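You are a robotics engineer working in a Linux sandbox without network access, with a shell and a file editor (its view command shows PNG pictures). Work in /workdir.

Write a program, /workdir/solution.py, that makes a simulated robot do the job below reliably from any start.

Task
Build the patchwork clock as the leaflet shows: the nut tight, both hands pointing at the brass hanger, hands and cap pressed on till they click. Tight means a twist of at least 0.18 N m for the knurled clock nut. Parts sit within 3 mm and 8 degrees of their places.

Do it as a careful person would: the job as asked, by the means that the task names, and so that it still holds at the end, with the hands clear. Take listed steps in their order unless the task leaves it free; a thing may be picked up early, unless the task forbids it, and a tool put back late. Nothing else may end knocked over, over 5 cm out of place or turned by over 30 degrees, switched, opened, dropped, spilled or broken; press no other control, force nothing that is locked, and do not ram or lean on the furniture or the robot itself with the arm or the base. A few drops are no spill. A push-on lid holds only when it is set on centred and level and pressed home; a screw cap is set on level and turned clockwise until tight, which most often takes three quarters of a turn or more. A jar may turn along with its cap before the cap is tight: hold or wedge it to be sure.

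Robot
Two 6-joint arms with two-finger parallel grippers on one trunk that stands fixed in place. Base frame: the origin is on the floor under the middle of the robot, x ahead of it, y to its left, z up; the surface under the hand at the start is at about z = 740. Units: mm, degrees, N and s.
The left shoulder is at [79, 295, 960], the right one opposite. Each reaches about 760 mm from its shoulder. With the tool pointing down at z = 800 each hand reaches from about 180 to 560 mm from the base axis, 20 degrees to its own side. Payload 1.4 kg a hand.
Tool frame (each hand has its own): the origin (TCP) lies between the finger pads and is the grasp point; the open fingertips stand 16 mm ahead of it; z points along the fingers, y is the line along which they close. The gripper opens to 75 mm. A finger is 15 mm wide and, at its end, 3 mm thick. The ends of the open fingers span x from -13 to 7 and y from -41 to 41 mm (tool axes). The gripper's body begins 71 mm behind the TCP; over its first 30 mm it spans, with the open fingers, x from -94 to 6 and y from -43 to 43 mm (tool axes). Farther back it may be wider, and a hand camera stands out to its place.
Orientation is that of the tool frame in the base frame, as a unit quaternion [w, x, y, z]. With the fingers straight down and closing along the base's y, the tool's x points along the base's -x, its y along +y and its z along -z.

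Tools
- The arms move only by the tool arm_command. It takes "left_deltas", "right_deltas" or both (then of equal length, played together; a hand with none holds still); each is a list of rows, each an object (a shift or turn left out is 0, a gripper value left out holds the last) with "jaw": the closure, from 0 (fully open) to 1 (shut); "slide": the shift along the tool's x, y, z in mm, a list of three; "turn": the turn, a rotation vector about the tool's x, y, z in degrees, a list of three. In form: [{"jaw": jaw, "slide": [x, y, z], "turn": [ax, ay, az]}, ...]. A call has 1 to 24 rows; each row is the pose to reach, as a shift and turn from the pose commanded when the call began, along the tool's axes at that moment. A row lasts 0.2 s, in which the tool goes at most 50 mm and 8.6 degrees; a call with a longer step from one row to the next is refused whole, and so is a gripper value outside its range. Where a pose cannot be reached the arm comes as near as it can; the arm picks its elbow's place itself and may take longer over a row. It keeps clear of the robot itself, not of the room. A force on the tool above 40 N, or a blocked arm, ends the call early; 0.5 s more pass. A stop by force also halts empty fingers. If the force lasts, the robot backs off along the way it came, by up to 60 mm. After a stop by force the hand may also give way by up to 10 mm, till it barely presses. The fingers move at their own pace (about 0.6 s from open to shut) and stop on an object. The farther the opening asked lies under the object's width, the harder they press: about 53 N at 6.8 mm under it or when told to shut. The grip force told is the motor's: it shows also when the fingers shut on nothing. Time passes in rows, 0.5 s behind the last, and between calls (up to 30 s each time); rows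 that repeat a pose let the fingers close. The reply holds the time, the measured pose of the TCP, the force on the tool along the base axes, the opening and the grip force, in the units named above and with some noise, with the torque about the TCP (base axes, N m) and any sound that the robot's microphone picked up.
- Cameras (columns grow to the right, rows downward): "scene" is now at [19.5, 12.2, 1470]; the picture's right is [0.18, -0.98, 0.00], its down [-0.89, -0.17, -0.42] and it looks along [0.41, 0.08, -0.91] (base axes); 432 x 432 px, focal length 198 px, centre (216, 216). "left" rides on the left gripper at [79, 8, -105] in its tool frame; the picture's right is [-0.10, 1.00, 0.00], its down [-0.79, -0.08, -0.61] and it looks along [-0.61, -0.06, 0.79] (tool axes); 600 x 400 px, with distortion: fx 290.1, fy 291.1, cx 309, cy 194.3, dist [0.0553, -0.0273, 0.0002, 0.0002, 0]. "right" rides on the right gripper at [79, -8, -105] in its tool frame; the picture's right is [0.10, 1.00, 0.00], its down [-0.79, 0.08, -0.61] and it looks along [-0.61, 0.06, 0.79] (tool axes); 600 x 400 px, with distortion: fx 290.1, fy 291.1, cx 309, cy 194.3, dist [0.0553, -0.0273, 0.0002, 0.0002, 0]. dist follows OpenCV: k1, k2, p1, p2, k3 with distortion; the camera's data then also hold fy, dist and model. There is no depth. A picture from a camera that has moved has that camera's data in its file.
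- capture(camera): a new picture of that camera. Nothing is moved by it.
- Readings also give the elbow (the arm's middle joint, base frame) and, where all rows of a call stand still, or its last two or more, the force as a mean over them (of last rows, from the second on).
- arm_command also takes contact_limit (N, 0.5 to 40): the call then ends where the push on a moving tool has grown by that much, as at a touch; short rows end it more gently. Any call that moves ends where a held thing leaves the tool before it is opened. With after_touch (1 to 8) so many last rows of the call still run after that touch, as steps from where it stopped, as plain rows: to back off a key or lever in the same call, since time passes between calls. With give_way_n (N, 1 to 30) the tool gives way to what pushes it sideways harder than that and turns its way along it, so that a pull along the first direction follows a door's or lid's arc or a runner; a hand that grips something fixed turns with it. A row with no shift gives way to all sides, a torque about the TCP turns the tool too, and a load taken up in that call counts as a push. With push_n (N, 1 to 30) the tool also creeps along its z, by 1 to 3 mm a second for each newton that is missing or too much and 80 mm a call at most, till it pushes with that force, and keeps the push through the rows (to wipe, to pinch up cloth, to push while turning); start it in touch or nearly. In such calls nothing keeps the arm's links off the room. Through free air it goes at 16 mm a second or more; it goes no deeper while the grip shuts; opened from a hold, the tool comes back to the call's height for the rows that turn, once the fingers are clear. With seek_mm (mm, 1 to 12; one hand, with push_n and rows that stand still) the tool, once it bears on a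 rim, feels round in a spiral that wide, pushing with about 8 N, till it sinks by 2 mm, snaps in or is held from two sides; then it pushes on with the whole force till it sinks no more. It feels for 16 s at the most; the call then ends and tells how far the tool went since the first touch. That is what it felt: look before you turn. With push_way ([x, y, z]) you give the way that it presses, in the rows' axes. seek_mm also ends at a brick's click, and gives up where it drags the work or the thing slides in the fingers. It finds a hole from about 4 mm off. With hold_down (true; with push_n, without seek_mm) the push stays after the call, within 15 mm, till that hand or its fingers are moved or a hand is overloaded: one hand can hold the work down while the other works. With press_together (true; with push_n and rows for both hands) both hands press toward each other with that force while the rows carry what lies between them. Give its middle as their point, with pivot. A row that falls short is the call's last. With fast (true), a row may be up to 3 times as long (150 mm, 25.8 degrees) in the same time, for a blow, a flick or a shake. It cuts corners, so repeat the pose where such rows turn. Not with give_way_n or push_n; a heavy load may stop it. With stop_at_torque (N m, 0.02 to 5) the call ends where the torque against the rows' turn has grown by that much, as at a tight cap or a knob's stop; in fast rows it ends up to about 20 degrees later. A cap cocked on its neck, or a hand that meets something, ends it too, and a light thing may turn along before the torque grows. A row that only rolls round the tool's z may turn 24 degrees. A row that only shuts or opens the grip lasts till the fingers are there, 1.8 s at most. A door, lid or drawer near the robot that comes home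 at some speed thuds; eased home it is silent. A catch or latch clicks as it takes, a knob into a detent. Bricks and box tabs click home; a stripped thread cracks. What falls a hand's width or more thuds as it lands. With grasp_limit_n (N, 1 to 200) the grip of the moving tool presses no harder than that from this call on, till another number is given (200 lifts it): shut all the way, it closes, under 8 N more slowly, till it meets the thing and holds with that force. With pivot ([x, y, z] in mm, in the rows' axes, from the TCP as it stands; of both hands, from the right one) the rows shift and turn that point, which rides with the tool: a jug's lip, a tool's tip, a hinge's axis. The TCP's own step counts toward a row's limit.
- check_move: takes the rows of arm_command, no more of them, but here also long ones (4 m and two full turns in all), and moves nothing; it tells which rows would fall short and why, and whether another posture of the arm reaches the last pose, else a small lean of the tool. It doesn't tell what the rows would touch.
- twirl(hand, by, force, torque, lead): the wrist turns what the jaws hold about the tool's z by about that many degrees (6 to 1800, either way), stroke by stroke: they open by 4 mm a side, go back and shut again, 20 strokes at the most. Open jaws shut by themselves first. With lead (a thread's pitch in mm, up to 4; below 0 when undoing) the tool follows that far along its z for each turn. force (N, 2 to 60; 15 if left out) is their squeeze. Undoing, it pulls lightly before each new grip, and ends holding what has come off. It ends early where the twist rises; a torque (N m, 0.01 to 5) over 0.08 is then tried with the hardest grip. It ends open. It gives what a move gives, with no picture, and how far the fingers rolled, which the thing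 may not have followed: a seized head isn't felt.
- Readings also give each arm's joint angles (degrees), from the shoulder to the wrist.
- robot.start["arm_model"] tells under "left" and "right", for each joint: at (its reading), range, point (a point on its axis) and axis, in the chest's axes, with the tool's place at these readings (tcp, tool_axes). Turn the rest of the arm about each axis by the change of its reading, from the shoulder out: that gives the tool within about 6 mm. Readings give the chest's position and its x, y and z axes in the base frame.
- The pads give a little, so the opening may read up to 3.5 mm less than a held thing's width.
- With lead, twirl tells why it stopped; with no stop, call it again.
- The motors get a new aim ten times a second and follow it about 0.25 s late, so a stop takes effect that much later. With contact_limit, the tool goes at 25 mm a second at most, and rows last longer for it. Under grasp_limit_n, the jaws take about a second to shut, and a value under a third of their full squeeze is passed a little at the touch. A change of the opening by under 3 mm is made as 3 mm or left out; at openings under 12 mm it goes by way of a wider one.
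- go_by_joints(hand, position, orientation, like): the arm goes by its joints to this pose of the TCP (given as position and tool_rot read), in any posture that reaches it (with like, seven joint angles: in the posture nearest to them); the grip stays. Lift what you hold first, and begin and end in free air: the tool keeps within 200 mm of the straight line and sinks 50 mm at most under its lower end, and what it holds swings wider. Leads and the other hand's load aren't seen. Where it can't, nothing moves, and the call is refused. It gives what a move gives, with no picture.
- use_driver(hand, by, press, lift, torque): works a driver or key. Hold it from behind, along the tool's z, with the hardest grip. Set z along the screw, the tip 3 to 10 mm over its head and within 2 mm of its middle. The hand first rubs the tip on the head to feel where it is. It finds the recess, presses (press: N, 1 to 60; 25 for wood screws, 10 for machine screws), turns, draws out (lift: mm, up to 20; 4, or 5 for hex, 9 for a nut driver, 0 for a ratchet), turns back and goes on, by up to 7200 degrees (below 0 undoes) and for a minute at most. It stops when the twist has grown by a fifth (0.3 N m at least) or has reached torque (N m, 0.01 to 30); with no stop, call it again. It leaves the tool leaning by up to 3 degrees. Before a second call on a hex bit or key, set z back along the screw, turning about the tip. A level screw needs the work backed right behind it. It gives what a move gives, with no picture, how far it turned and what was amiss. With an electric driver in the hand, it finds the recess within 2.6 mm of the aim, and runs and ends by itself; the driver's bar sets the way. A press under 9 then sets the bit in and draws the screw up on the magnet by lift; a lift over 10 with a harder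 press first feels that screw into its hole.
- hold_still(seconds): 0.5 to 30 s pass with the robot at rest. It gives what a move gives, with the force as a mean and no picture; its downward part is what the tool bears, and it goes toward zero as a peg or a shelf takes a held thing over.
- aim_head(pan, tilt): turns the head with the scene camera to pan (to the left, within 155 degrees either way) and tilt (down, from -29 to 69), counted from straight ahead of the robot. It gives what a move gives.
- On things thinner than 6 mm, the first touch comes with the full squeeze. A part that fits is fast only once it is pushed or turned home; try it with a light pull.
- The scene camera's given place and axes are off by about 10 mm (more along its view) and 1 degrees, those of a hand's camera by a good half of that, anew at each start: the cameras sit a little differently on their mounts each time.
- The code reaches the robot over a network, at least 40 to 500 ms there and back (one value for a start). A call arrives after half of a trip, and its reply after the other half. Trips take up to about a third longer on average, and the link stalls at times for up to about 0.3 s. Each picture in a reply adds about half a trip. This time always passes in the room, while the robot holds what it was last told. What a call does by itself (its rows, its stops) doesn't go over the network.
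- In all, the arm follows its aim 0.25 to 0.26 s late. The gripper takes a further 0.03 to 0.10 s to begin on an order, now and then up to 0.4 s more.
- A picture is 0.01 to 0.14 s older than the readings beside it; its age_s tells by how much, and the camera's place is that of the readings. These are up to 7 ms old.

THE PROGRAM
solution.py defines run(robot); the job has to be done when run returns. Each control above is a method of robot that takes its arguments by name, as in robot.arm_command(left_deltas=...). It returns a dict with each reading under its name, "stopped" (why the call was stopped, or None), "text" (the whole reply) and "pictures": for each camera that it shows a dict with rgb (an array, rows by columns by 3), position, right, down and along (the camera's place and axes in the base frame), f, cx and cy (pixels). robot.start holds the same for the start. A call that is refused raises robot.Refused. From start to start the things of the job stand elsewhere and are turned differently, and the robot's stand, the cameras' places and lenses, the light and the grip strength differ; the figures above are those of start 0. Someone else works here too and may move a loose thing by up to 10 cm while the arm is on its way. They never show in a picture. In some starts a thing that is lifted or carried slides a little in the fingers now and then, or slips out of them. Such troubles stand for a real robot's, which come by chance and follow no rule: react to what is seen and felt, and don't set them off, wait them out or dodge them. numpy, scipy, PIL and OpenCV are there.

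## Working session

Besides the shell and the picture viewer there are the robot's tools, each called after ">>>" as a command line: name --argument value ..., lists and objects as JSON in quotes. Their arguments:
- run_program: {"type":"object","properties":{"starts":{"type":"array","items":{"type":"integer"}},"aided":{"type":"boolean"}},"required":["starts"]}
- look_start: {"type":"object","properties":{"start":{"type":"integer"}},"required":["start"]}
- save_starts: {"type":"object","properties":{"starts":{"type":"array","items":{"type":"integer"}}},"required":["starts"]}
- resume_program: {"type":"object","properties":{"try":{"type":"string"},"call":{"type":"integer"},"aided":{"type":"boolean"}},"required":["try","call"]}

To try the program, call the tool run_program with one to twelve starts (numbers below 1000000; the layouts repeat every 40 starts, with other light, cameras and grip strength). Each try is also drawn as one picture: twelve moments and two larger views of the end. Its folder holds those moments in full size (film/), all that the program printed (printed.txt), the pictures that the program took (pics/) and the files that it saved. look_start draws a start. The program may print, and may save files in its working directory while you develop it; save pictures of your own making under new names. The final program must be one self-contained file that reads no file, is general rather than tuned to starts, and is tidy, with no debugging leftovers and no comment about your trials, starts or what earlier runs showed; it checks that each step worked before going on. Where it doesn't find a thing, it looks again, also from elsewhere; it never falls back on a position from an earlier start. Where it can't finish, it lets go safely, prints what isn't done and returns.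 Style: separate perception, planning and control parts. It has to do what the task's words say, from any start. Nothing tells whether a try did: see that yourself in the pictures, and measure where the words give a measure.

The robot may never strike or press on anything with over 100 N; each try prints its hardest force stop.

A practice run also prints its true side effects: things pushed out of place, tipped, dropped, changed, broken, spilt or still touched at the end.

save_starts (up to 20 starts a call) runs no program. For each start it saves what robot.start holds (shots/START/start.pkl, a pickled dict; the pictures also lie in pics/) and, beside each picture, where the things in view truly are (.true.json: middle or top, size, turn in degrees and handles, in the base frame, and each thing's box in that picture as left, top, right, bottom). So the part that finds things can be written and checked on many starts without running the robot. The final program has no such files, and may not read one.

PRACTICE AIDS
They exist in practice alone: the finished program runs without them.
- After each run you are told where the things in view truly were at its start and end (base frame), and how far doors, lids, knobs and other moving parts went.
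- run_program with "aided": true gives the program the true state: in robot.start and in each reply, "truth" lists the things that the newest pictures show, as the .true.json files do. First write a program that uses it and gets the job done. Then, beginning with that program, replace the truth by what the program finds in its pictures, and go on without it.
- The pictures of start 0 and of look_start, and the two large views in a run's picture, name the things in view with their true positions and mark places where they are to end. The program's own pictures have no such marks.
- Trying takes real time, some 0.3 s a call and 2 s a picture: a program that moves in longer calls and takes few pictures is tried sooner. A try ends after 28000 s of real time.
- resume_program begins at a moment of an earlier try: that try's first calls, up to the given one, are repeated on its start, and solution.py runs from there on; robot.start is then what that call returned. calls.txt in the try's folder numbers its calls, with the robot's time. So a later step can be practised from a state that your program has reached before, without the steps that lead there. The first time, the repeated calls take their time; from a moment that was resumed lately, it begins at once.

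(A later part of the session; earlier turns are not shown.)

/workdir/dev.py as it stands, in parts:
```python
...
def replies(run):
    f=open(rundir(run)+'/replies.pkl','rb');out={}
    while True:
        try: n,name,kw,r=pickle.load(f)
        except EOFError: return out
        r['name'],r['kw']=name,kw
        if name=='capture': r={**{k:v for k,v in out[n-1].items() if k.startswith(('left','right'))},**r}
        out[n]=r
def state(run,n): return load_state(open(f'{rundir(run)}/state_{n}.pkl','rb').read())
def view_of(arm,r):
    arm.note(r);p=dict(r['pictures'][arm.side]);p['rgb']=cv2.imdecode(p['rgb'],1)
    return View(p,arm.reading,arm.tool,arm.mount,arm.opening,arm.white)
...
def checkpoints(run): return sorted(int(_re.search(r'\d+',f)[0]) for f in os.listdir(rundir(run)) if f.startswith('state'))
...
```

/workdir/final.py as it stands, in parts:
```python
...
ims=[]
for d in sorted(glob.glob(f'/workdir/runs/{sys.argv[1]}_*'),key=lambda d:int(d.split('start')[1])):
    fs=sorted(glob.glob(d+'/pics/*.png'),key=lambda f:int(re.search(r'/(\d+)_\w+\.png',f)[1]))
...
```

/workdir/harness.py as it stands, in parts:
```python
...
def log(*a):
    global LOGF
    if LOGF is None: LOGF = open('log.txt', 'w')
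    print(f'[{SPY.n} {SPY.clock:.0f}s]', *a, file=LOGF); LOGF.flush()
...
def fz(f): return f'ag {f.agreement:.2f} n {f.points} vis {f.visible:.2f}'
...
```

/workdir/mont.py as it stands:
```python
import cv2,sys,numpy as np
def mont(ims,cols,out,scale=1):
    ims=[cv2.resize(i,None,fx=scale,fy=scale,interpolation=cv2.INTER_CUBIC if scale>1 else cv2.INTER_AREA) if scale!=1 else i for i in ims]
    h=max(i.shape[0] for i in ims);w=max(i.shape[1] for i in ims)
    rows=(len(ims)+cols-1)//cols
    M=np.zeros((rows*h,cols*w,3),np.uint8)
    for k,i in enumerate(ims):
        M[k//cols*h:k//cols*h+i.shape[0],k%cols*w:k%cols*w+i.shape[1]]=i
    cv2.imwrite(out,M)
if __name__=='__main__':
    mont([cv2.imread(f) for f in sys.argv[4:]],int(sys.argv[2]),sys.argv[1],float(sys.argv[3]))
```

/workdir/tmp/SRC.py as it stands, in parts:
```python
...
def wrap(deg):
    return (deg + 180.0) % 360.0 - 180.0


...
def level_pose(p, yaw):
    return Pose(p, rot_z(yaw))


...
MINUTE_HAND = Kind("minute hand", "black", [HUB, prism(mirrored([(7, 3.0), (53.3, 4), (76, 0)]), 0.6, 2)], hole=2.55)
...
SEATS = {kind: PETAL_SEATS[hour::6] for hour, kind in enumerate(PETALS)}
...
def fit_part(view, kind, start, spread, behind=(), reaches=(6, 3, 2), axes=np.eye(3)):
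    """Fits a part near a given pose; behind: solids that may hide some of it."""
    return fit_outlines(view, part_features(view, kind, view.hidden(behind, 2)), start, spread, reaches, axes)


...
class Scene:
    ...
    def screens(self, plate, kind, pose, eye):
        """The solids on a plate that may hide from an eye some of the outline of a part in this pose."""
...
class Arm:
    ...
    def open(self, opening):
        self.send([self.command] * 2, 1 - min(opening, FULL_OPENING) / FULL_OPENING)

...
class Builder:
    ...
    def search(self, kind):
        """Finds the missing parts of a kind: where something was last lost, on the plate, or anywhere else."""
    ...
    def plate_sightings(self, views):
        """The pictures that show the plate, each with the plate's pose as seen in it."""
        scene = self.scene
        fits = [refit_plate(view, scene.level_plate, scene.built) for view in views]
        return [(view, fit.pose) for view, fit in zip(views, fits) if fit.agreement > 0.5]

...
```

View /workdir/tmp/a.png

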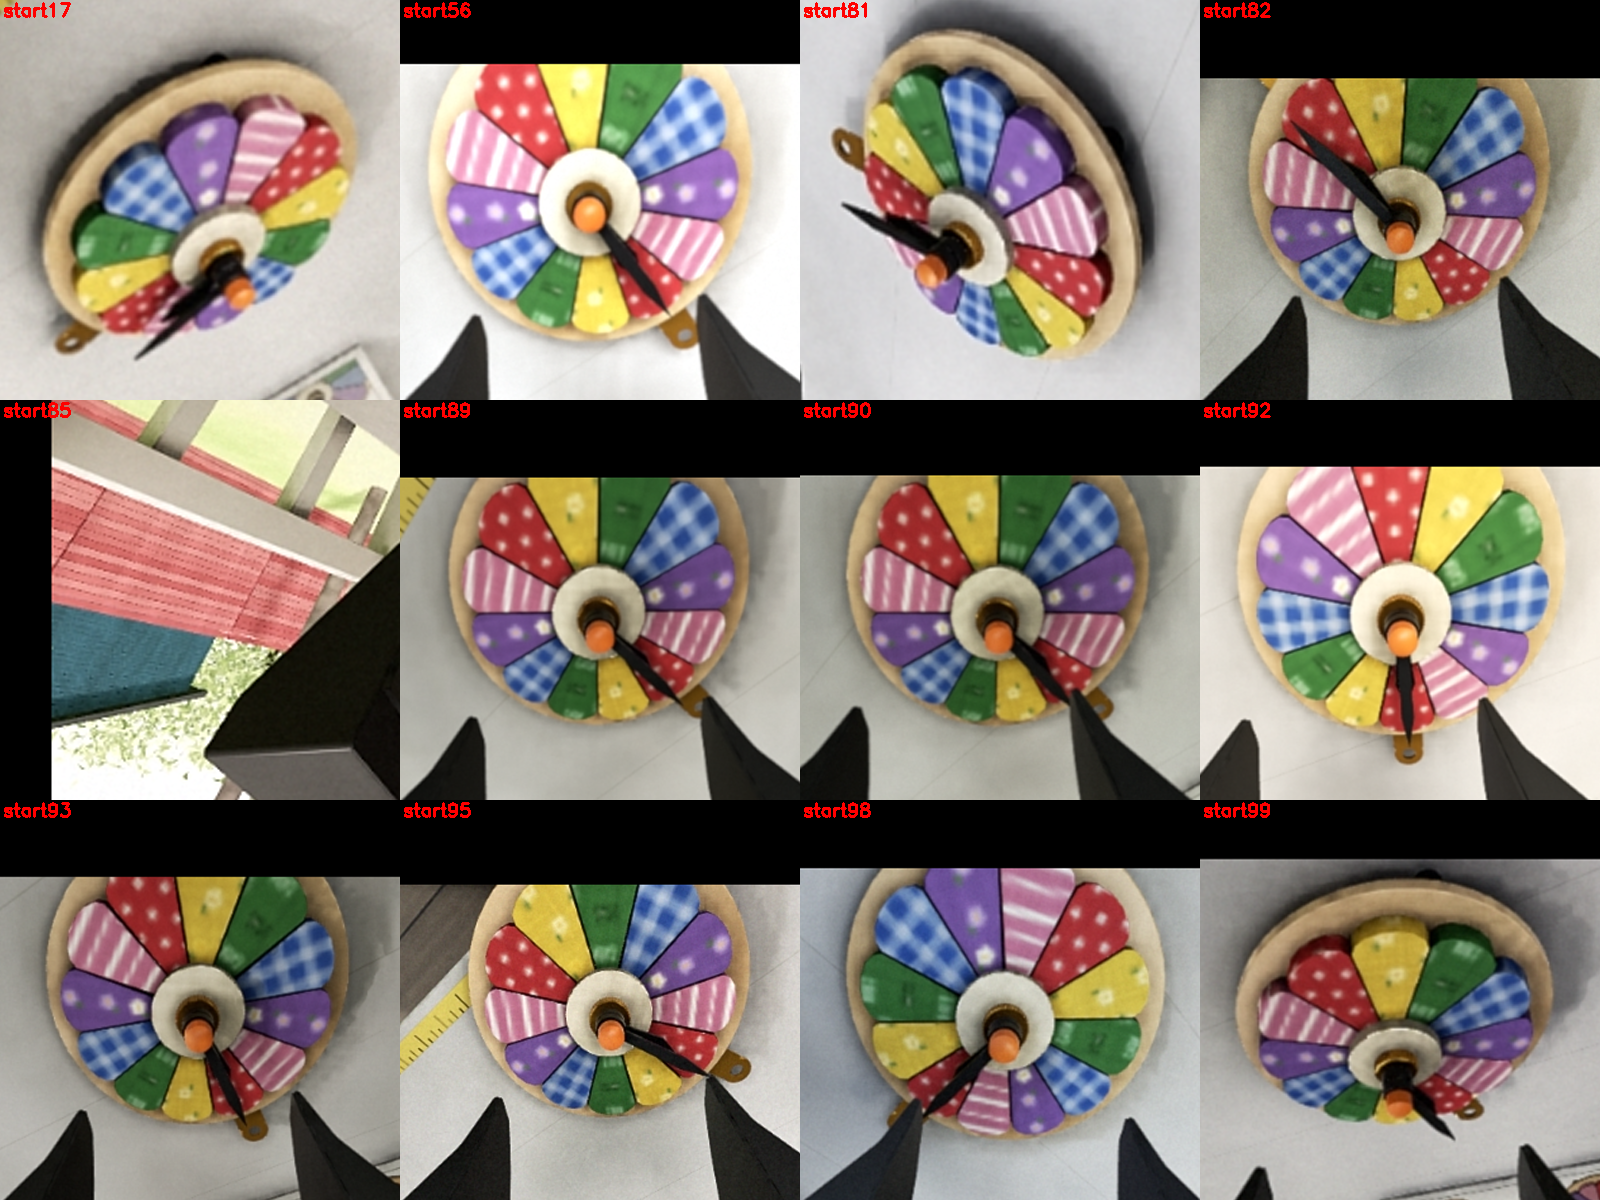

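```bash
cd /workdir && python - <<'EOF'
import glob,re,cv2,numpy as np
ims=[]
for s in (85,99):
    fs=sorted(glob.glob(f'runs/046_start{s}/pics/*.png'),key=lambda f:int(re.search(r'/(\d+)_\w+\.png',f)[1]))
    ims.append(np.hstack([cv2.imread(f) for f in fs[-3:]]))
cv2.imwrite('tmp/a.png',np.vstack(ims))
EOF
W=200 ./lg 046_start99 "." 936 988 | grep -E "hold|on seat|fit minute|SEATED|LOWERED|FELT|plate \[" | cut -c1-200 | head -70; sed -n '/^def seated_pose/,/^def /p' src/c_perception.py; cat dev.py
```

```text
[938 2099s] fit minute hand ag 0.72 n 74 vis 0.65 [ 0.36 2.35 -0.02] [0.07 0.08 0.01]
[943 2110s] plate [ 0.16 1.47 -1.16 0.06 0.31 0.18] [-2.38 0.67 65.36] rv[ 0.41 0.04 -0.05] TRUE [-13.4 0.1 29.5] 0 tilt 0
[943 2110s] fit minute hand ag 0.96 n 26 vis 0.17 [ 0.47 0.21 -0.02] [0.16 0.56 1.76]
[943 2110s] fit minute hand ag 0.46 n 16 vis 0.23 [ 0.48 0.3 -0.01] [ 0.03 0.27 -0.07]
[943 2110s] fit minute hand ag 1.00 n 27 vis 0.17 [ 0.51 0.07 -0.03] [ 0.21 0.4 -6.88]
[943 2110s] hold [-0.22 -0.29 -0. ] rv[-0.47 -0.45 -1.67] ag 0.96 w 15.7
[943 2110s] on seat [-1.91 0.88 65.35] rv[0.57 0.6 1.7 ] TRUE [-13.4 0.1 29.5] 0 tilt 0
[945 2113s] plate [-0.26 -0.28 -0.24 -0.19 -0.14 0.02] [ 0.89 0.25 60.32] rv[ 0.26 -0.04 0.03] TRUE [-13.4 0.1 29.5] 0 tilt 0
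[945 2113s] fit minute hand ag 1.00 n 24 vis 0.15 [ 0.43 0.19 -0.01] [0.13 0.46 1.88]
[945 2113s] fit minute hand ag 0.42 n 13 vis 0.20 [ 0.44 0.27 -0.01] [0.03 0.24 0.05]
[945 2113s] fit minute hand ag 1.00 n 23 vis 0.15 [ 0.45 0.07 -0.02] [ 0.12 0.25 -6.64]
[945 2113s] hold [-0.18 -0.28 -0. ] rv[-0.44 -0.36 -1.79] ag 1.00 w 15.7
[945 2113s] on seat [ 0.85 0.24 60.33] rv[ 0.23 -0.14 0.15] TRUE [-13.4 0.1 29.5] 0 tilt 0
[947 2115s] plate [-0.01 -0.24 -0.08 0.08 -0. -0.05] [ 0.35 -0.5 55.25] rv[-0.19 -0.1 0.04] TRUE [-13.4 0.1 29.5] 0 tilt 0
[947 2115s] fit minute hand ag 1.00 n 19 vis 0.12 [ 0.37 0.17 -0. ] [0.05 0.21 2.08]
[947 2115s] fit minute hand ag 0.33 n 10 vis 0.19 [ 0.37 0.23 -0. ] [-0. 0.08 -0.02]
[947 2115s] fit minute hand ag 1.00 n 18 vis 0.11 [ 0.27 0. -0.01] [-0.07 -0.15 -6.27]
[947 2115s] hold [-0.13 -0.26 -0.01] rv[-0.36 -0.11 -2. ] ag 1.00 w 15.7
[947 2115s] on seat [ 0.29 -0.52 55.26] rv[-0.27 -0.35 0.25] TRUE [-13.4 0.1 29.5] 0 tilt 0
[950 2123s] LOWERED [ 0.88 -0.24 44.69] rv[-0.35 -0.48 0.12] TRUE [-13.4 0.1 29.5] 0 tilt 0
[952 2126s] plate [-0.54 -0. -1.06 0.12 0.11 0.03] [ 0.78 -0.51 44.89] rv[-0.36 -0.41 0.1 ] TRUE [30.2 14.8 20. ] -155 tilt 0
[955 2132s] plate [ 0.18 0.56 -0.05 -0.03 0.03 0.02] [ 0.33 -0.2 45.46] rv[-0.43 -0.34 0.15] TRUE [30.2 14.8 20. ] -155 tilt 0
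[958 2138s] plate [-0.71 -2.01 -0.08 0.05 -0.07 -0.28] [ 0.13 -0.31 45.49] rv[-0.44 -0.21 0.08] TRUE [30.2 14.8 20. ] -155 tilt 0
[961 2144s] plate [ 0.76 2.12 -0.14 0.08 0.07 0.27] [ 0.16 0.42 45.53] rv[-0.3 -0.25 0.17] TRUE [30.2 14.8 20. ] -155 tilt 0
[964 2150s] plate [-0.5 -2.14 0.23 -0.1 -0. -0.25] [ 0.08 0.19 45.5 ] rv[-0.29 -0.24 0.15] TRUE [30.2 14.8 20. ] -155 tilt 0
[967 2156s] plate [-0.31 -0.42 -0.01 0.05 0.02 -0.06] [ 0.03 0.24 45.51] rv[-0.13 -0.33 0.07] TRUE [30.2 14.8 20. ] -155 tilt 0
[970 2162s] plate [ 0.63 2.19 0.03 0.14 -0.02 0.19] [ 0.62 0.92 45.44] rv[-0.1 -0.36 0.2 ] TRUE [30.2 14.8 20. ] -155 tilt 0
[973 2167s] plate [-0.56 -1.94 -0.09 -0.15 0.07 -0.18] [ 0.33 -0.28 45.5 ] rv[-0.11 -0.03 0.03] TRUE [30.2 14.8 20. ] -155 tilt 0
[976 2173s] plate [0.71 2.45 0.16 0.1 0.01 0.26] [-1.58 1.64 45.5 ] rv[0.31 0.42 0.15] TRUE [30.2 14.8 20. ] -155 tilt 0
[978 2179s] FELT True [-0.48 0.49 -7.4 ] TRUE [30.2 14.8 20. ] -155 tilt 0
[979 2182s] LOWERED [-0.29 0.27 38.14] rv[0.2 0.6 0.13] TRUE [30.2 14.8 20. ] -155 tilt 0
[980 2182s] plate [ 0.53 -0.37 0.6 0.06 -0.07 -0.04] [-0.69 0.75 37.54] rv[0.15 0.67 0.17] TRUE [30.2 14.8 20. ] -155 tilt 0
[986 2192s] plate [-0.32 -2.21 1.93 -0.08 -0.15 -0.29]
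[986 2192s] fit minute hand ag 0.14 n 8 vis 0.42 [-0.78 0.4 -0.53] [ 0.03 -0.07 -0.04]
[986 2192s] fit minute hand ag 0.18 n 10 vis 0.40 [-0.79 0.45 -0.55] [ 0.02 -0.07 -0.02]
[986 2192s] fit minute hand ag 0.26 n 11 vis 0.30 [-0.75 0.52 -0.56] [ 0.05 -0.08 -0.02]
[986 2192s] fit minute hand ag 0.41 n 13 vis 0.23 [-0.65 0.63 -0.54] [ 0.01 -0.04 0.07]
[986 2192s] fit minute hand ag 0.88 n 14 vis 0.11 [-0.57 0.69 -0.54] [ 0. -0.05 -0.01]
[986 2192s] fit minute hand ag 0.89 n 16 vis 0.12 [-0.51 0.74 -0.54] [-0.03 -0.05 0.01]
[986 2192s] fit minute hand ag 0.32 n 15 vis 0.32 [-0.42 0.79 -0.53] [ 0.01 -0.08 0.04]
[986 2192s] fit minute hand ag 0.24 n 15 vis 0.42 [-0.35 0.83 -0.54] [ 0.03 -0.11 -0.01]
[986 2192s] fit minute hand ag 0.22 n 15 vis 0.46 [-0.25 0.87 -0.54] [-0.02 -0.04 0.08]
[986 2192s] SEATED minute hand True 1 6.013690611209739
def seated_pose(view, kind, pose, behind):
    """A part's pose if the picture shows it in the given one, a hand perhaps a little turned; else None."""
    starts = [pose @ level_pose([0, 0, 0], yaw) for yaw in (range(-24, 25, 6) if kind.is_hand else [0])]
    fit = max((fit_part(view, kind, start, [1.5, 1.5, 1.5, 3, 3, 3], behind, (8, 4, 2)) for start in starts),
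              key=lambda fit: fit.points * fit.agreement)
    if kind.is_petal:                                   # its pattern may have drawn the outline away
        close = fit_part(view, kind, pose, [0.3, 0.3, 0.3, 0.5, 0.5, 0.5], behind, (2, 2))
        fit = close if close.agreement > 0.6 * fit.agreement else fit
    seen = Pose(fit.pose.p, pose.R) if kind.is_hand else fit.pose
    return fit.pose if fit.agreement > 0.45 and apparent_shift(view, kind.solids[0], pose, seen) < 2.6 else None


def fit_plate(view, start, spread, built=(), others=(), reaches=(6, 3, 2)):
import glob,pickle,json,sys
_src=''.join(open(f).read() for f in sorted(glob.glob('/workdir/src/*.py')))
exec(compile(_src,'SRC','exec'))
open('/workdir/tmp/SRC.py','w').write(_src)
from mont import mont
np.set_printoptions(precision=2,suppress=True,linewidth=200)
def rundir(run): return sorted(glob.glob(f'/workdir/runs/{run}*'),key=len)[0]
def load(run): return pickle.load(open(glob.glob(f'/workdir/runs/{run}*/log.pkl')[0],'rb'))
def draw(view,items,scale=3):
    im=cv2.resize(np.ascontiguousarray(view.raw[...,::-1]),None,fx=scale,fy=scale,interpolation=cv2.INTER_CUBIC)
    for solids,pose,col in items:
        for s in solids:
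            u=(view.project(pose(s))+.5)*scale-.5
            cv2.polylines(im,[cv2.convexHull(np.round(np.clip(u,-9000,9000)*8).astype(np.int32))],True,col,1,cv2.LINE_AA,3)
    return im
def crop(im,view,p,w,h,scale=3):
    u=(view.project(p)*scale).astype(int);x=int(np.clip(u[0]-w//2,0,im.shape[1]-w));y=int(np.clip(u[1]-h//2,0,im.shape[0]-h));return im[y:y+h,x:x+w]
exec(open('/workdir/harness.py').read())
def replies(run):
    f=open(rundir(run)+'/replies.pkl','rb');out={}
    while True:
        try: n,name,kw,r=pickle.load(f)
        except EOFError: return out
        r['name'],r['kw']=name,kw
        if name=='capture': r={**{k:v for k,v in out[n-1].items() if k.startswith(('left','right'))},**r}
        out[n]=r
def state(run,n): return load_state(open(f'{rundir(run)}/state_{n}.pkl','rb').read())
def view_of(arm,r):
    arm.note(r);p=dict(r['pictures'][arm.side]);p['rgb']=cv2.imdecode(p['rgb'],1)
    return View(p,arm.reading,arm.tool,arm.mount,arm.opening,arm.white)
import os,re as _re
def checkpoints(run): return sorted(int(_re.search(r'\d+',f)[0]) for f in os.listdir(rundir(run)) if f.startswith('state'))
def state_before(run,n): return state(run,max(c for c in checkpoints(run) if c<=n))
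```

View /workdir/tmp/a.png

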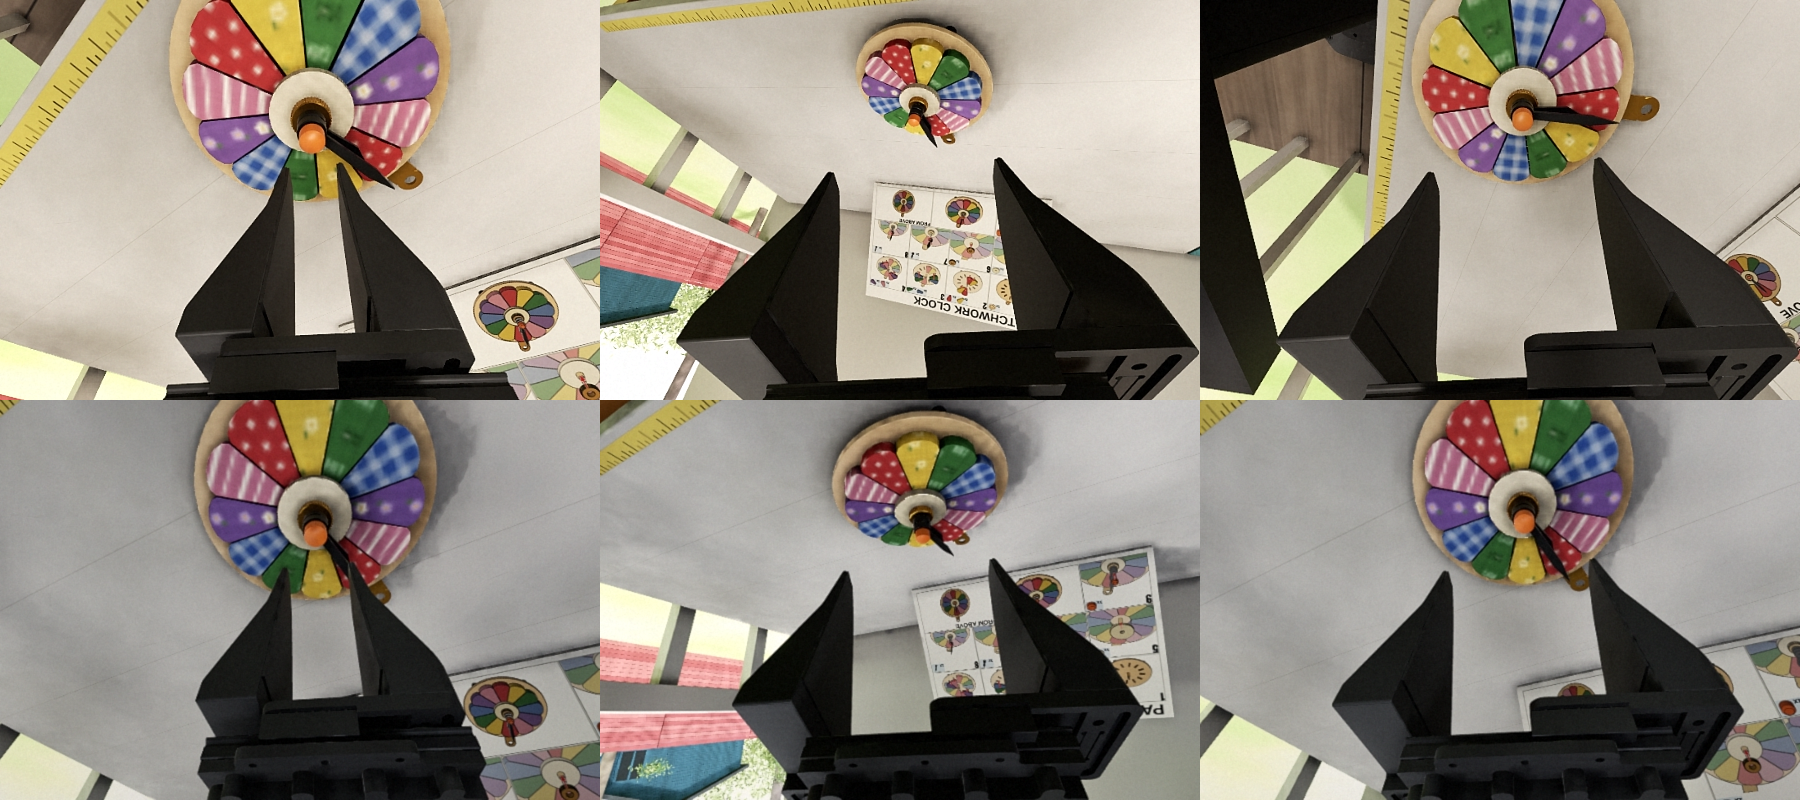

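```bash
cd /workdir && cat > tskew.py <<'EOF'
import re,glob
for f in sorted(glob.glob('runs/04[126]_start*/log.txt')):
    fits=[];out=[]
    for l in open(f):
        m=re.search(r'fit (hour|minute) hand ag ([\d.]+) n (\d+) vis ([\d.]+)',l)
        if m: fits.append((float(m[2])*int(m[3]),float(m[2]),int(m[3]),float(m[4])))
        m=re.search(r'SEATED (hour|minute) hand (\w+) (\d+) ?(\S*)',l)
        if m:
            b=max(fits[-9:]) if fits else (0,0,0,0)
            out.append('%s %s/%s sk %s ag %.2f n %d vis %.2f'%(m[1][0],m[2][0],m[3],m[4][:4],*b[1:]))
        if re.search('SET_HAND|PRESS_ON',l): out.append(l.split()[-1])
    print(f.split('/')[1],' | '.join(out))
EOF
python tskew.py
cat > tend.py <<'EOF'
from dev import *
for d in sorted(glob.glob(f'runs/{sys.argv[1]}_*')):
    run=d.split('/')[1];R=replies(run);b=state(run,max(checkpoints(run)));sc=b.scene
    ns=[n for n in R if R[n].get('pictures')][-2:];out=[]
    for n in ns:
        side=list(R[n]['pictures'])[0];v=view_of(b.arms[side=='right'],R[n])
        for view,plate in b.plate_sightings([v]):
            pose=plate@SEATS[MINUTE_HAND][0]
            fit=max((fit_part(view,MINUTE_HAND,pose@level_pose([0,0,0],y),[1.5,1.5,1.5,3,3,3],sc.screens(plate,MINUTE_HAND,pose,view.camera.p),(8,4,2)) for y in range(-24,25,6)),key=lambda f:f.points*f.agreement)
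            out.append('%.1f (%s)'%(wrap(fit.pose.yaw-pose.yaw),fz(fit)))
    print(run,{k.name:round(v,1) for k,v in sc.skews.items()},out)
EOF
python tend.py 046
```

```text
041_start1 h T/1 sk 1.78 ag 0.78 n 66 vis 0.65 | m T/1 sk -0.8 ag 1.00 n 33 vis 0.22
041_start10 h T/1 sk 0.33 ag 0.60 n 53 vis 0.64 | m T/1 sk -0.7 ag 0.96 n 24 vis 0.15
041_start12 h T/1 sk -0.4 ag 0.57 n 63 vis 0.80 | m T/1 sk 0.05 ag 0.96 n 46 vis 0.31
041_start13 h T/1 sk 0.41 ag 0.60 n 50 vis 0.62 | m T/1 sk -0.0 ag 1.00 n 16 vis 0.11
041_start14 h T/1 sk 0.95 ag 0.83 n 89 vis 0.76 | m T/1 sk 0.26 ag 0.94 n 68 vis 0.39
041_start15 h F/1 sk  ag 0.51 n 47 vis 0.69 | m T/1 sk -1.3 ag 0.91 n 21 vis 0.15 | m T/3 sk -1.9 ag 0.80 n 24 vis 0.41
041_start17 h T/1 sk 1.60 ag 0.62 n 54 vis 0.68 | m T/1 sk -0.0 ag 0.96 n 22 vis 0.16
041_start18 h T/1 sk 0.55 ag 0.81 n 83 vis 0.82 | m T/1 sk 0.07 ag 0.82 n 14 vis 0.12
041_start19 h T/1 sk -0.8 ag 0.64 n 52 vis 0.62 | m T/1 sk -0.0 ag 1.00 n 14 vis 0.09
041_start3 h T/1 sk -0.6 ag 0.75 n 75 vis 0.76 | m T/1 sk -0.8 ag 0.97 n 29 vis 0.20
041_start5 h F/1 sk  ag 0.62 n 55 vis 0.65 | m T/1 sk -0.6 ag 0.95 n 20 vis 0.14 | m T/3 sk -0.5 ag 0.84 n 41 vis 0.36
041_start9 h T/1 sk 0.47 ag 0.73 n 56 vis 0.63 | m T/1 sk 0.73 ag 1.00 n 14 vis 0.10
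042_start40 h T/1 sk 0.32 ag 0.77 n 72 vis 0.77 | m T/1 sk 0.02 ag 0.93 n 14 vis 0.11
042_start42 
042_start43 h T/1 sk -0.5 ag 0.73 n 75 vis 0.77 | h T/3 sk -1.8 ag 0.78 n 28 vis 0.64 | m F/1 sk  ag 0.64 n 37 vis 0.39
042_start44 h F/1 sk  ag 0.55 n 43 vis 0.61 | m T/1 sk -0.2 ag 0.95 n 18 vis 0.13
042_start45 h F/1 sk  ag 0.57 n 49 vis 0.64 | m T/1 sk 0.08 ag 0.84 n 16 vis 0.12
042_start46 h T/1 sk 2.67 ag 0.53 n 45 vis 0.63 | m T/1 sk 1.65 ag 0.86 n 19 vis 0.15
042_start47 h F/1 sk  ag 0.60 n 50 vis 0.64 | m T/1 sk 1.04 ag 0.93 n 14 vis 0.10
042_start48 h T/1 sk -0.1 ag 0.75 n 102 vis 0.79 | m T/1 sk -0.2 ag 0.98 n 55 vis 0.24
042_start51 h F/1 sk  ag 0.68 n 61 vis 0.65 | m T/1 sk 0.11 ag 0.95 n 18 vis 0.12
042_start54 h T/1 sk 0.16 ag 0.80 n 102 vis 0.79 | m T/1 sk -0.0 ag 0.98 n 52 vis 0.24
042_start56 h T/1 sk -2.3 ag 0.60 n 50 vis 0.66 | h T/3 sk 1.64 ag 0.86 n 31 vis 0.64 | h T/3 sk 1.17 ag 0.91 n 30 vis 0.61 | m T/1 sk 0.38 ag 0.95 n 20 vis 0.14
042_start57 h T/1 sk 2.69 ag 0.65 n 55 vis 0.67 | m T/1 sk -1.1 ag 0.95 n 18 vis 0.13 | PRESS_ON
046_start17 h T/1 sk 1.47 ag 0.63 n 54 vis 0.66 | m T/1 sk -0.4 ag 1.00 n 24 vis 0.16
046_start56 h T/1 sk -1.9 ag 0.57 n 46 vis 0.65 | m T/1 sk 1.43 ag 0.88 n 15 vis 0.12
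046_start81 h T/1 sk 2.00 ag 0.74 n 63 vis 0.62 | m T/1 sk -0.6 ag 0.95 n 40 vis 0.26
046_start82 h T/1 sk -0.2 ag 0.78 n 88 vis 0.77 | m T/1 sk 1.43 ag 0.98 n 58 vis 0.30 | PRESS_ON | m T/1 sk 2.06 ag 0.81 n 61 vis 0.41
046_start85 h T/1 sk 0.98 ag 0.80 n 70 vis 0.64 | m T/1 sk 0.91 ag 1.00 n 20 vis 0.13
046_start89 h F/1 sk  ag 0.49 n 49 vis 0.67 | m T/1 sk 1.56 ag 1.00 n 20 vis 0.12
046_start90 h F/1 sk  ag 0.51 n 43 vis 0.60 | m T/1 sk -0.6 ag 0.83 n 15 vis 0.13
046_start92 h T/1 sk -0.3 ag 0.66 n 68 vis 0.79 | m T/1 sk 0.19 ag 0.91 n 42 vis 0.31
046_start93 h F/1 sk  ag 0.53 n 47 vis 0.65 | m T/1 sk 0.42 ag 0.95 n 18 vis 0.13
046_start95 h T/1 sk 1.28 ag 0.64 n 56 vis 0.63 | m T/1 sk 0.53 ag 0.92 n 48 vis 0.34
046_start98 h T/1 sk -0.8 ag 0.84 n 81 vis 0.78 | m T/1 sk -0.0 ag 0.88 n 15 vis 0.12
046_start99 h F/1 sk  ag 0.51 n 43 vis 0.65 | m T/1 sk 6.01 ag 0.89 n 16 vis 0.12 | PRESS_ON
046_start17 {'hour hand': 1.5, 'minute hand': -0.4} ['7.0 (ag 0.90 n 18 vis 0.29)', '-0.5 (ag 0.87 n 26 vis 0.23)']
046_start56 {'hour hand': -2.0, 'minute hand': 1.4} ['2.7 (ag 0.68 n 19 vis 0.21)', '4.6 (ag 0.78 n 18 vis 0.33)']
046_start81 {'hour hand': 2.0, 'minute hand': -0.7} ['-1.4 (ag 0.86 n 18 vis 0.30)', '-1.6 (ag 0.85 n 23 vis 0.21)']
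046_start82 {'hour hand': -0.2, 'minute hand': 2.1} ['1.7 (ag 0.68 n 30 vis 0.29)', '-7.9 (ag 0.65 n 17 vis 0.35)']
046_start85 {'hour hand': 1.0, 'minute hand': 0.9} ['-0.8 (ag 0.93 n 13 vis 0.22)', '0.7 (ag 0.78 n 28 vis 0.26)']
046_start89 {'minute hand': 1.6} ['1.0 (ag 0.89 n 25 vis 0.22)', '-6.7 (ag 0.74 n 17 vis 0.32)']
046_start90 {'minute hand': -0.7} ['-2.1 (ag 1.00 n 16 vis 0.13)', '-8.1 (ag 0.90 n 18 vis 0.30)']
046_start92 {'hour hand': -0.3, 'minute hand': 0.2} ['-0.5 (ag 0.80 n 20 vis 0.20)', '-3.1 (ag 0.78 n 7 vis 0.16)']
046_start93 {'minute hand': 0.4} ['1.1 (ag 0.81 n 21 vis 0.21)', '-3.8 (ag 0.92 n 11 vis 0.20)']
046_start95 {'hour hand': 1.3, 'minute hand': 0.5} ['-0.5 (ag 0.88 n 22 vis 0.19)', '-4.6 (ag 0.96 n 22 vis 0.32)']
046_start98 {'hour hand': -0.8, 'minute hand': -0.0} ['-2.3 (ag 1.00 n 20 vis 0.16)', '0.2 (ag 0.94 n 15 vis 0.21)']
046_start99 {'minute hand': 6.0} ['0.1 (ag 0.88 n 14 vis 0.21)', '-0.3 (ag 0.77 n 23 vis 0.24)']
```

```bash
cd /workdir && grep -n "def doubtful" -B2 -A8 src/d_planning.py; grep -n "def screens" -A14 src/d_planning.py; grep -n "seated_pose\|skews" src/*.py; for s in 56 17 82 89 90 92 93 95 98 99 81 85; do grep -H "FELT False" runs/046_start$s/log.txt | wc -l | tr '\n' ' '; done; grep -B1 -A0 TROUBLE runs/046_start*/log.txt | grep TROUBLE | cut -c1-170
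```

```text
107-        return [kind for kind in KINDS if self.free_seats(kind) or (kind in FASTENERS and kind not in self.fast)]
108-
109:    def doubtful(self):
110-        """The built parts that could still come off or be set right: the petals, or else the last on the shaft."""
111-        on_shaft = [(kind, seat) for kind, seat in self.built if not kind.is_petal]
112-        return on_shaft[-1:] or list(self.built)
113-
114-    def decoys(self, kind):
115-        """The solids on the table against which this kind's outline does not show."""
116-        return [self.tape(solid) for solid in TAPE] if self.tape and kind.colour == "yellow" else []
117-
85:    def screens(self, plate, kind, pose, eye):
86-        """The solids on a plate that may hide from an eye some of the outline of a part in this pose."""
87-        level = plate.inverse()(pose.p)[2]
88-        if not kind.is_petal:
89-            solids = [cylinder(radius, level + kind.height, top, 12) for radius, top in SHAFT_STEPS
90-                      if top > level + kind.height]
91-            solids += [solid for other, seat in self.built for solid in other.at(seat)
92-                       if other is not kind and (seat.p[2] > level + 3 or other.colour == kind.colour)]
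93-        else:
94-            solids = SHAFT + [solid for other, seat in self.built for solid in other.at(seat) if not other.is_petal
95-                              or level < 13 and flat_distance(plate(seat.p), eye) < flat_distance(pose.p, eye) - 4]
96-        return [plate(solid) for solid in solids]
97-
98-    def missing(self, kind):
99-        """How many parts of a kind are unaccounted for."""
src/c_perception.py:260:def seated_pose(view, kind, pose, behind):
src/d_planning.py:55:        self.skews = {}                                 # by how many degrees each hand is seen to miss the hanger
src/f_task.py:264:                        scene.skews.pop(kind, None)
src/f_task.py:276:        scene, skews = self.scene, []
src/f_task.py:280:            seen = seated_pose(view, kind, pose, scene.screens(plate, kind, pose, view.camera.p))
src/f_task.py:282:                skews.append(wrap(seen.yaw - pose.yaw))
src/f_task.py:283:        if skews and kind.is_hand:
src/f_task.py:284:            scene.skews[kind] = float(np.median(skews))
src/f_task.py:285:        return len(skews) >= max(kind.is_petal * len(sightings) / 2, 1)
src/f_task.py:627:        found = seat_stances(scene, self.arms, kind, seat @ level_pose(UP, scene.skews[kind]))
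src/f_task.py:633:        arm.twist(middle, -scene.skews[kind], 2)
src/f_task.py:771:        elif abs(scene.skews.get(kind, 0)) > min(3.5 + 0.5 * turn, self.HAND_SKEW - 1):
src/f_task.py:803:        left += [f"pointing the {kind.name}" for kind, skew in self.scene.skews.items() if abs(skew) > self.HAND_SKEW]
4 4 1 1 0 4 0 2 1 0 0 0 runs/046_start17/log.txt:[641 1330s] TROUBLE in fit_petal the pink petal does not go onto its rib
runs/046_start17/log.txt:[956 2027s] TROUBLE in twist the left arm stopped: stopped in row 24 (left hand): the torque grew by the amount asked; the commanded pose is now 
runs/046_start17/log.txt:[971 2052s] TROUBLE in twist the left arm stopped: stopped in row 3 (left hand): the torque grew by the amount asked; the commanded pose is now t
runs/046_start56/log.txt:[88 255s] TROUBLE in sight_part the red petal has moved
runs/046_start56/log.txt:[90 258s] TROUBLE in sight_part the red petal has moved
runs/046_start56/log.txt:[184 443s] TROUBLE in travel the left arm stopped: stopped in row 15 (left hand): the held thing left the tool; the commanded pose is now the mea
runs/046_start56/log.txt:[211 518s] TROUBLE in pick the fingers missed the yellow petal
runs/046_start56/log.txt:[885 1962s] TROUBLE in twist the left arm stopped: stopped in row 3 (left hand): the torque grew by the amount asked; the commanded pose is now t
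runs/046_start81/log.txt:[818 1701s] TROUBLE in twist the right arm stopped: stopped in row 3 (right hand): the torque grew by the amount asked; the commanded pose is now
runs/046_start82/log.txt:[779 1575s] TROUBLE in twist the left arm stopped: stopped in row 3 (left hand): the torque grew by the amount asked; the commanded pose is now t
runs/046_start85/log.txt:[89 246s] TROUBLE in pick the red petal has moved
runs/046_start85/log.txt:[120 313s] TROUBLE in sight_part the red petal has moved
runs/046_start85/log.txt:[233 542s] TROUBLE in travel the right arm stopped: stopped in row 17 (right hand): the held thing left the tool; the commanded pose is now the m
runs/046_start85/log.txt:[252 592s] TROUBLE in sight_part the yellow petal has moved
runs/046_start85/log.txt:[258 608s] TROUBLE in sight_part the yellow petal has moved
runs/046_start85/log.txt:[870 1903s] TROUBLE in twist the left arm stopped: stopped in row 24 (left hand): the torque grew by the amount asked; the commanded pose is now 
runs/046_start85/log.txt:[888 1934s] TROUBLE in twist the left arm stopped: stopped in row 4 (left hand): the torque grew by the amount asked; the commanded pose is now t
runs/046_start89/log.txt:[171 448s] TROUBLE in sight_part the yellow petal has moved
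runs/046_start89/log.txt:[872 2036s] TROUBLE in twist the left arm stopped: stopped in row 4 (left hand): the torque grew by the amount asked; the commanded pose is now t
runs/046_start90/log.txt:[837 1910s] TROUBLE in twist the left arm stopped: stopped in row 4 (left hand): the torque grew by the amount asked; the commanded pose is now t
runs/046_start92/log.txt:[435 934s] TROUBLE in fit_petal the blue petal does not go onto its rib
runs/046_start92/log.txt:[932 1991s] TROUBLE in twist the left arm stopped: stopped in row 4 (left hand): the torque grew by the amount asked; the commanded pose is now t
runs/046_start93/log.txt:[154 396s] TROUBLE in poise something is in the way of the left hand
runs/046_start93/log.txt:[260 639s] TROUBLE in sight_part the yellow petal has moved
runs/046_start93/log.txt:[873 1935s] TROUBLE in twist the left arm stopped: stopped in row 4 (left hand): the torque grew by the amount asked; the commanded pose is now t
runs/046_start95/log.txt:[176 456s] TROUBLE in poise something is in the way of the left hand
runs/046_start95/log.txt:[299 737s] TROUBLE in pick the fingers missed the yellow petal
runs/046_start95/log.txt:[1074 2469s] TROUBLE in twist the left arm stopped: stopped in row 5 (left hand): the torque grew by the amount asked; the commanded pose is now 
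runs/046_start95/log.txt:[1261 2873s] TROUBLE in sight_part the cap has moved
runs/046_start98/log.txt:[202 462s] TROUBLE in sight_part the yellow petal has moved
runs/046_start98/log.txt:[917 1867s] TROUBLE in twist the right arm stopped: stopped in row 24 (right hand): the torque grew by the amount asked; the commanded pose is no
runs/046_start99/log.txt:[812 1840s] TROUBLE in twist the left arm stopped: stopped in row 3 (left hand): the torque grew by the amount asked; the commanded pose is now t
```

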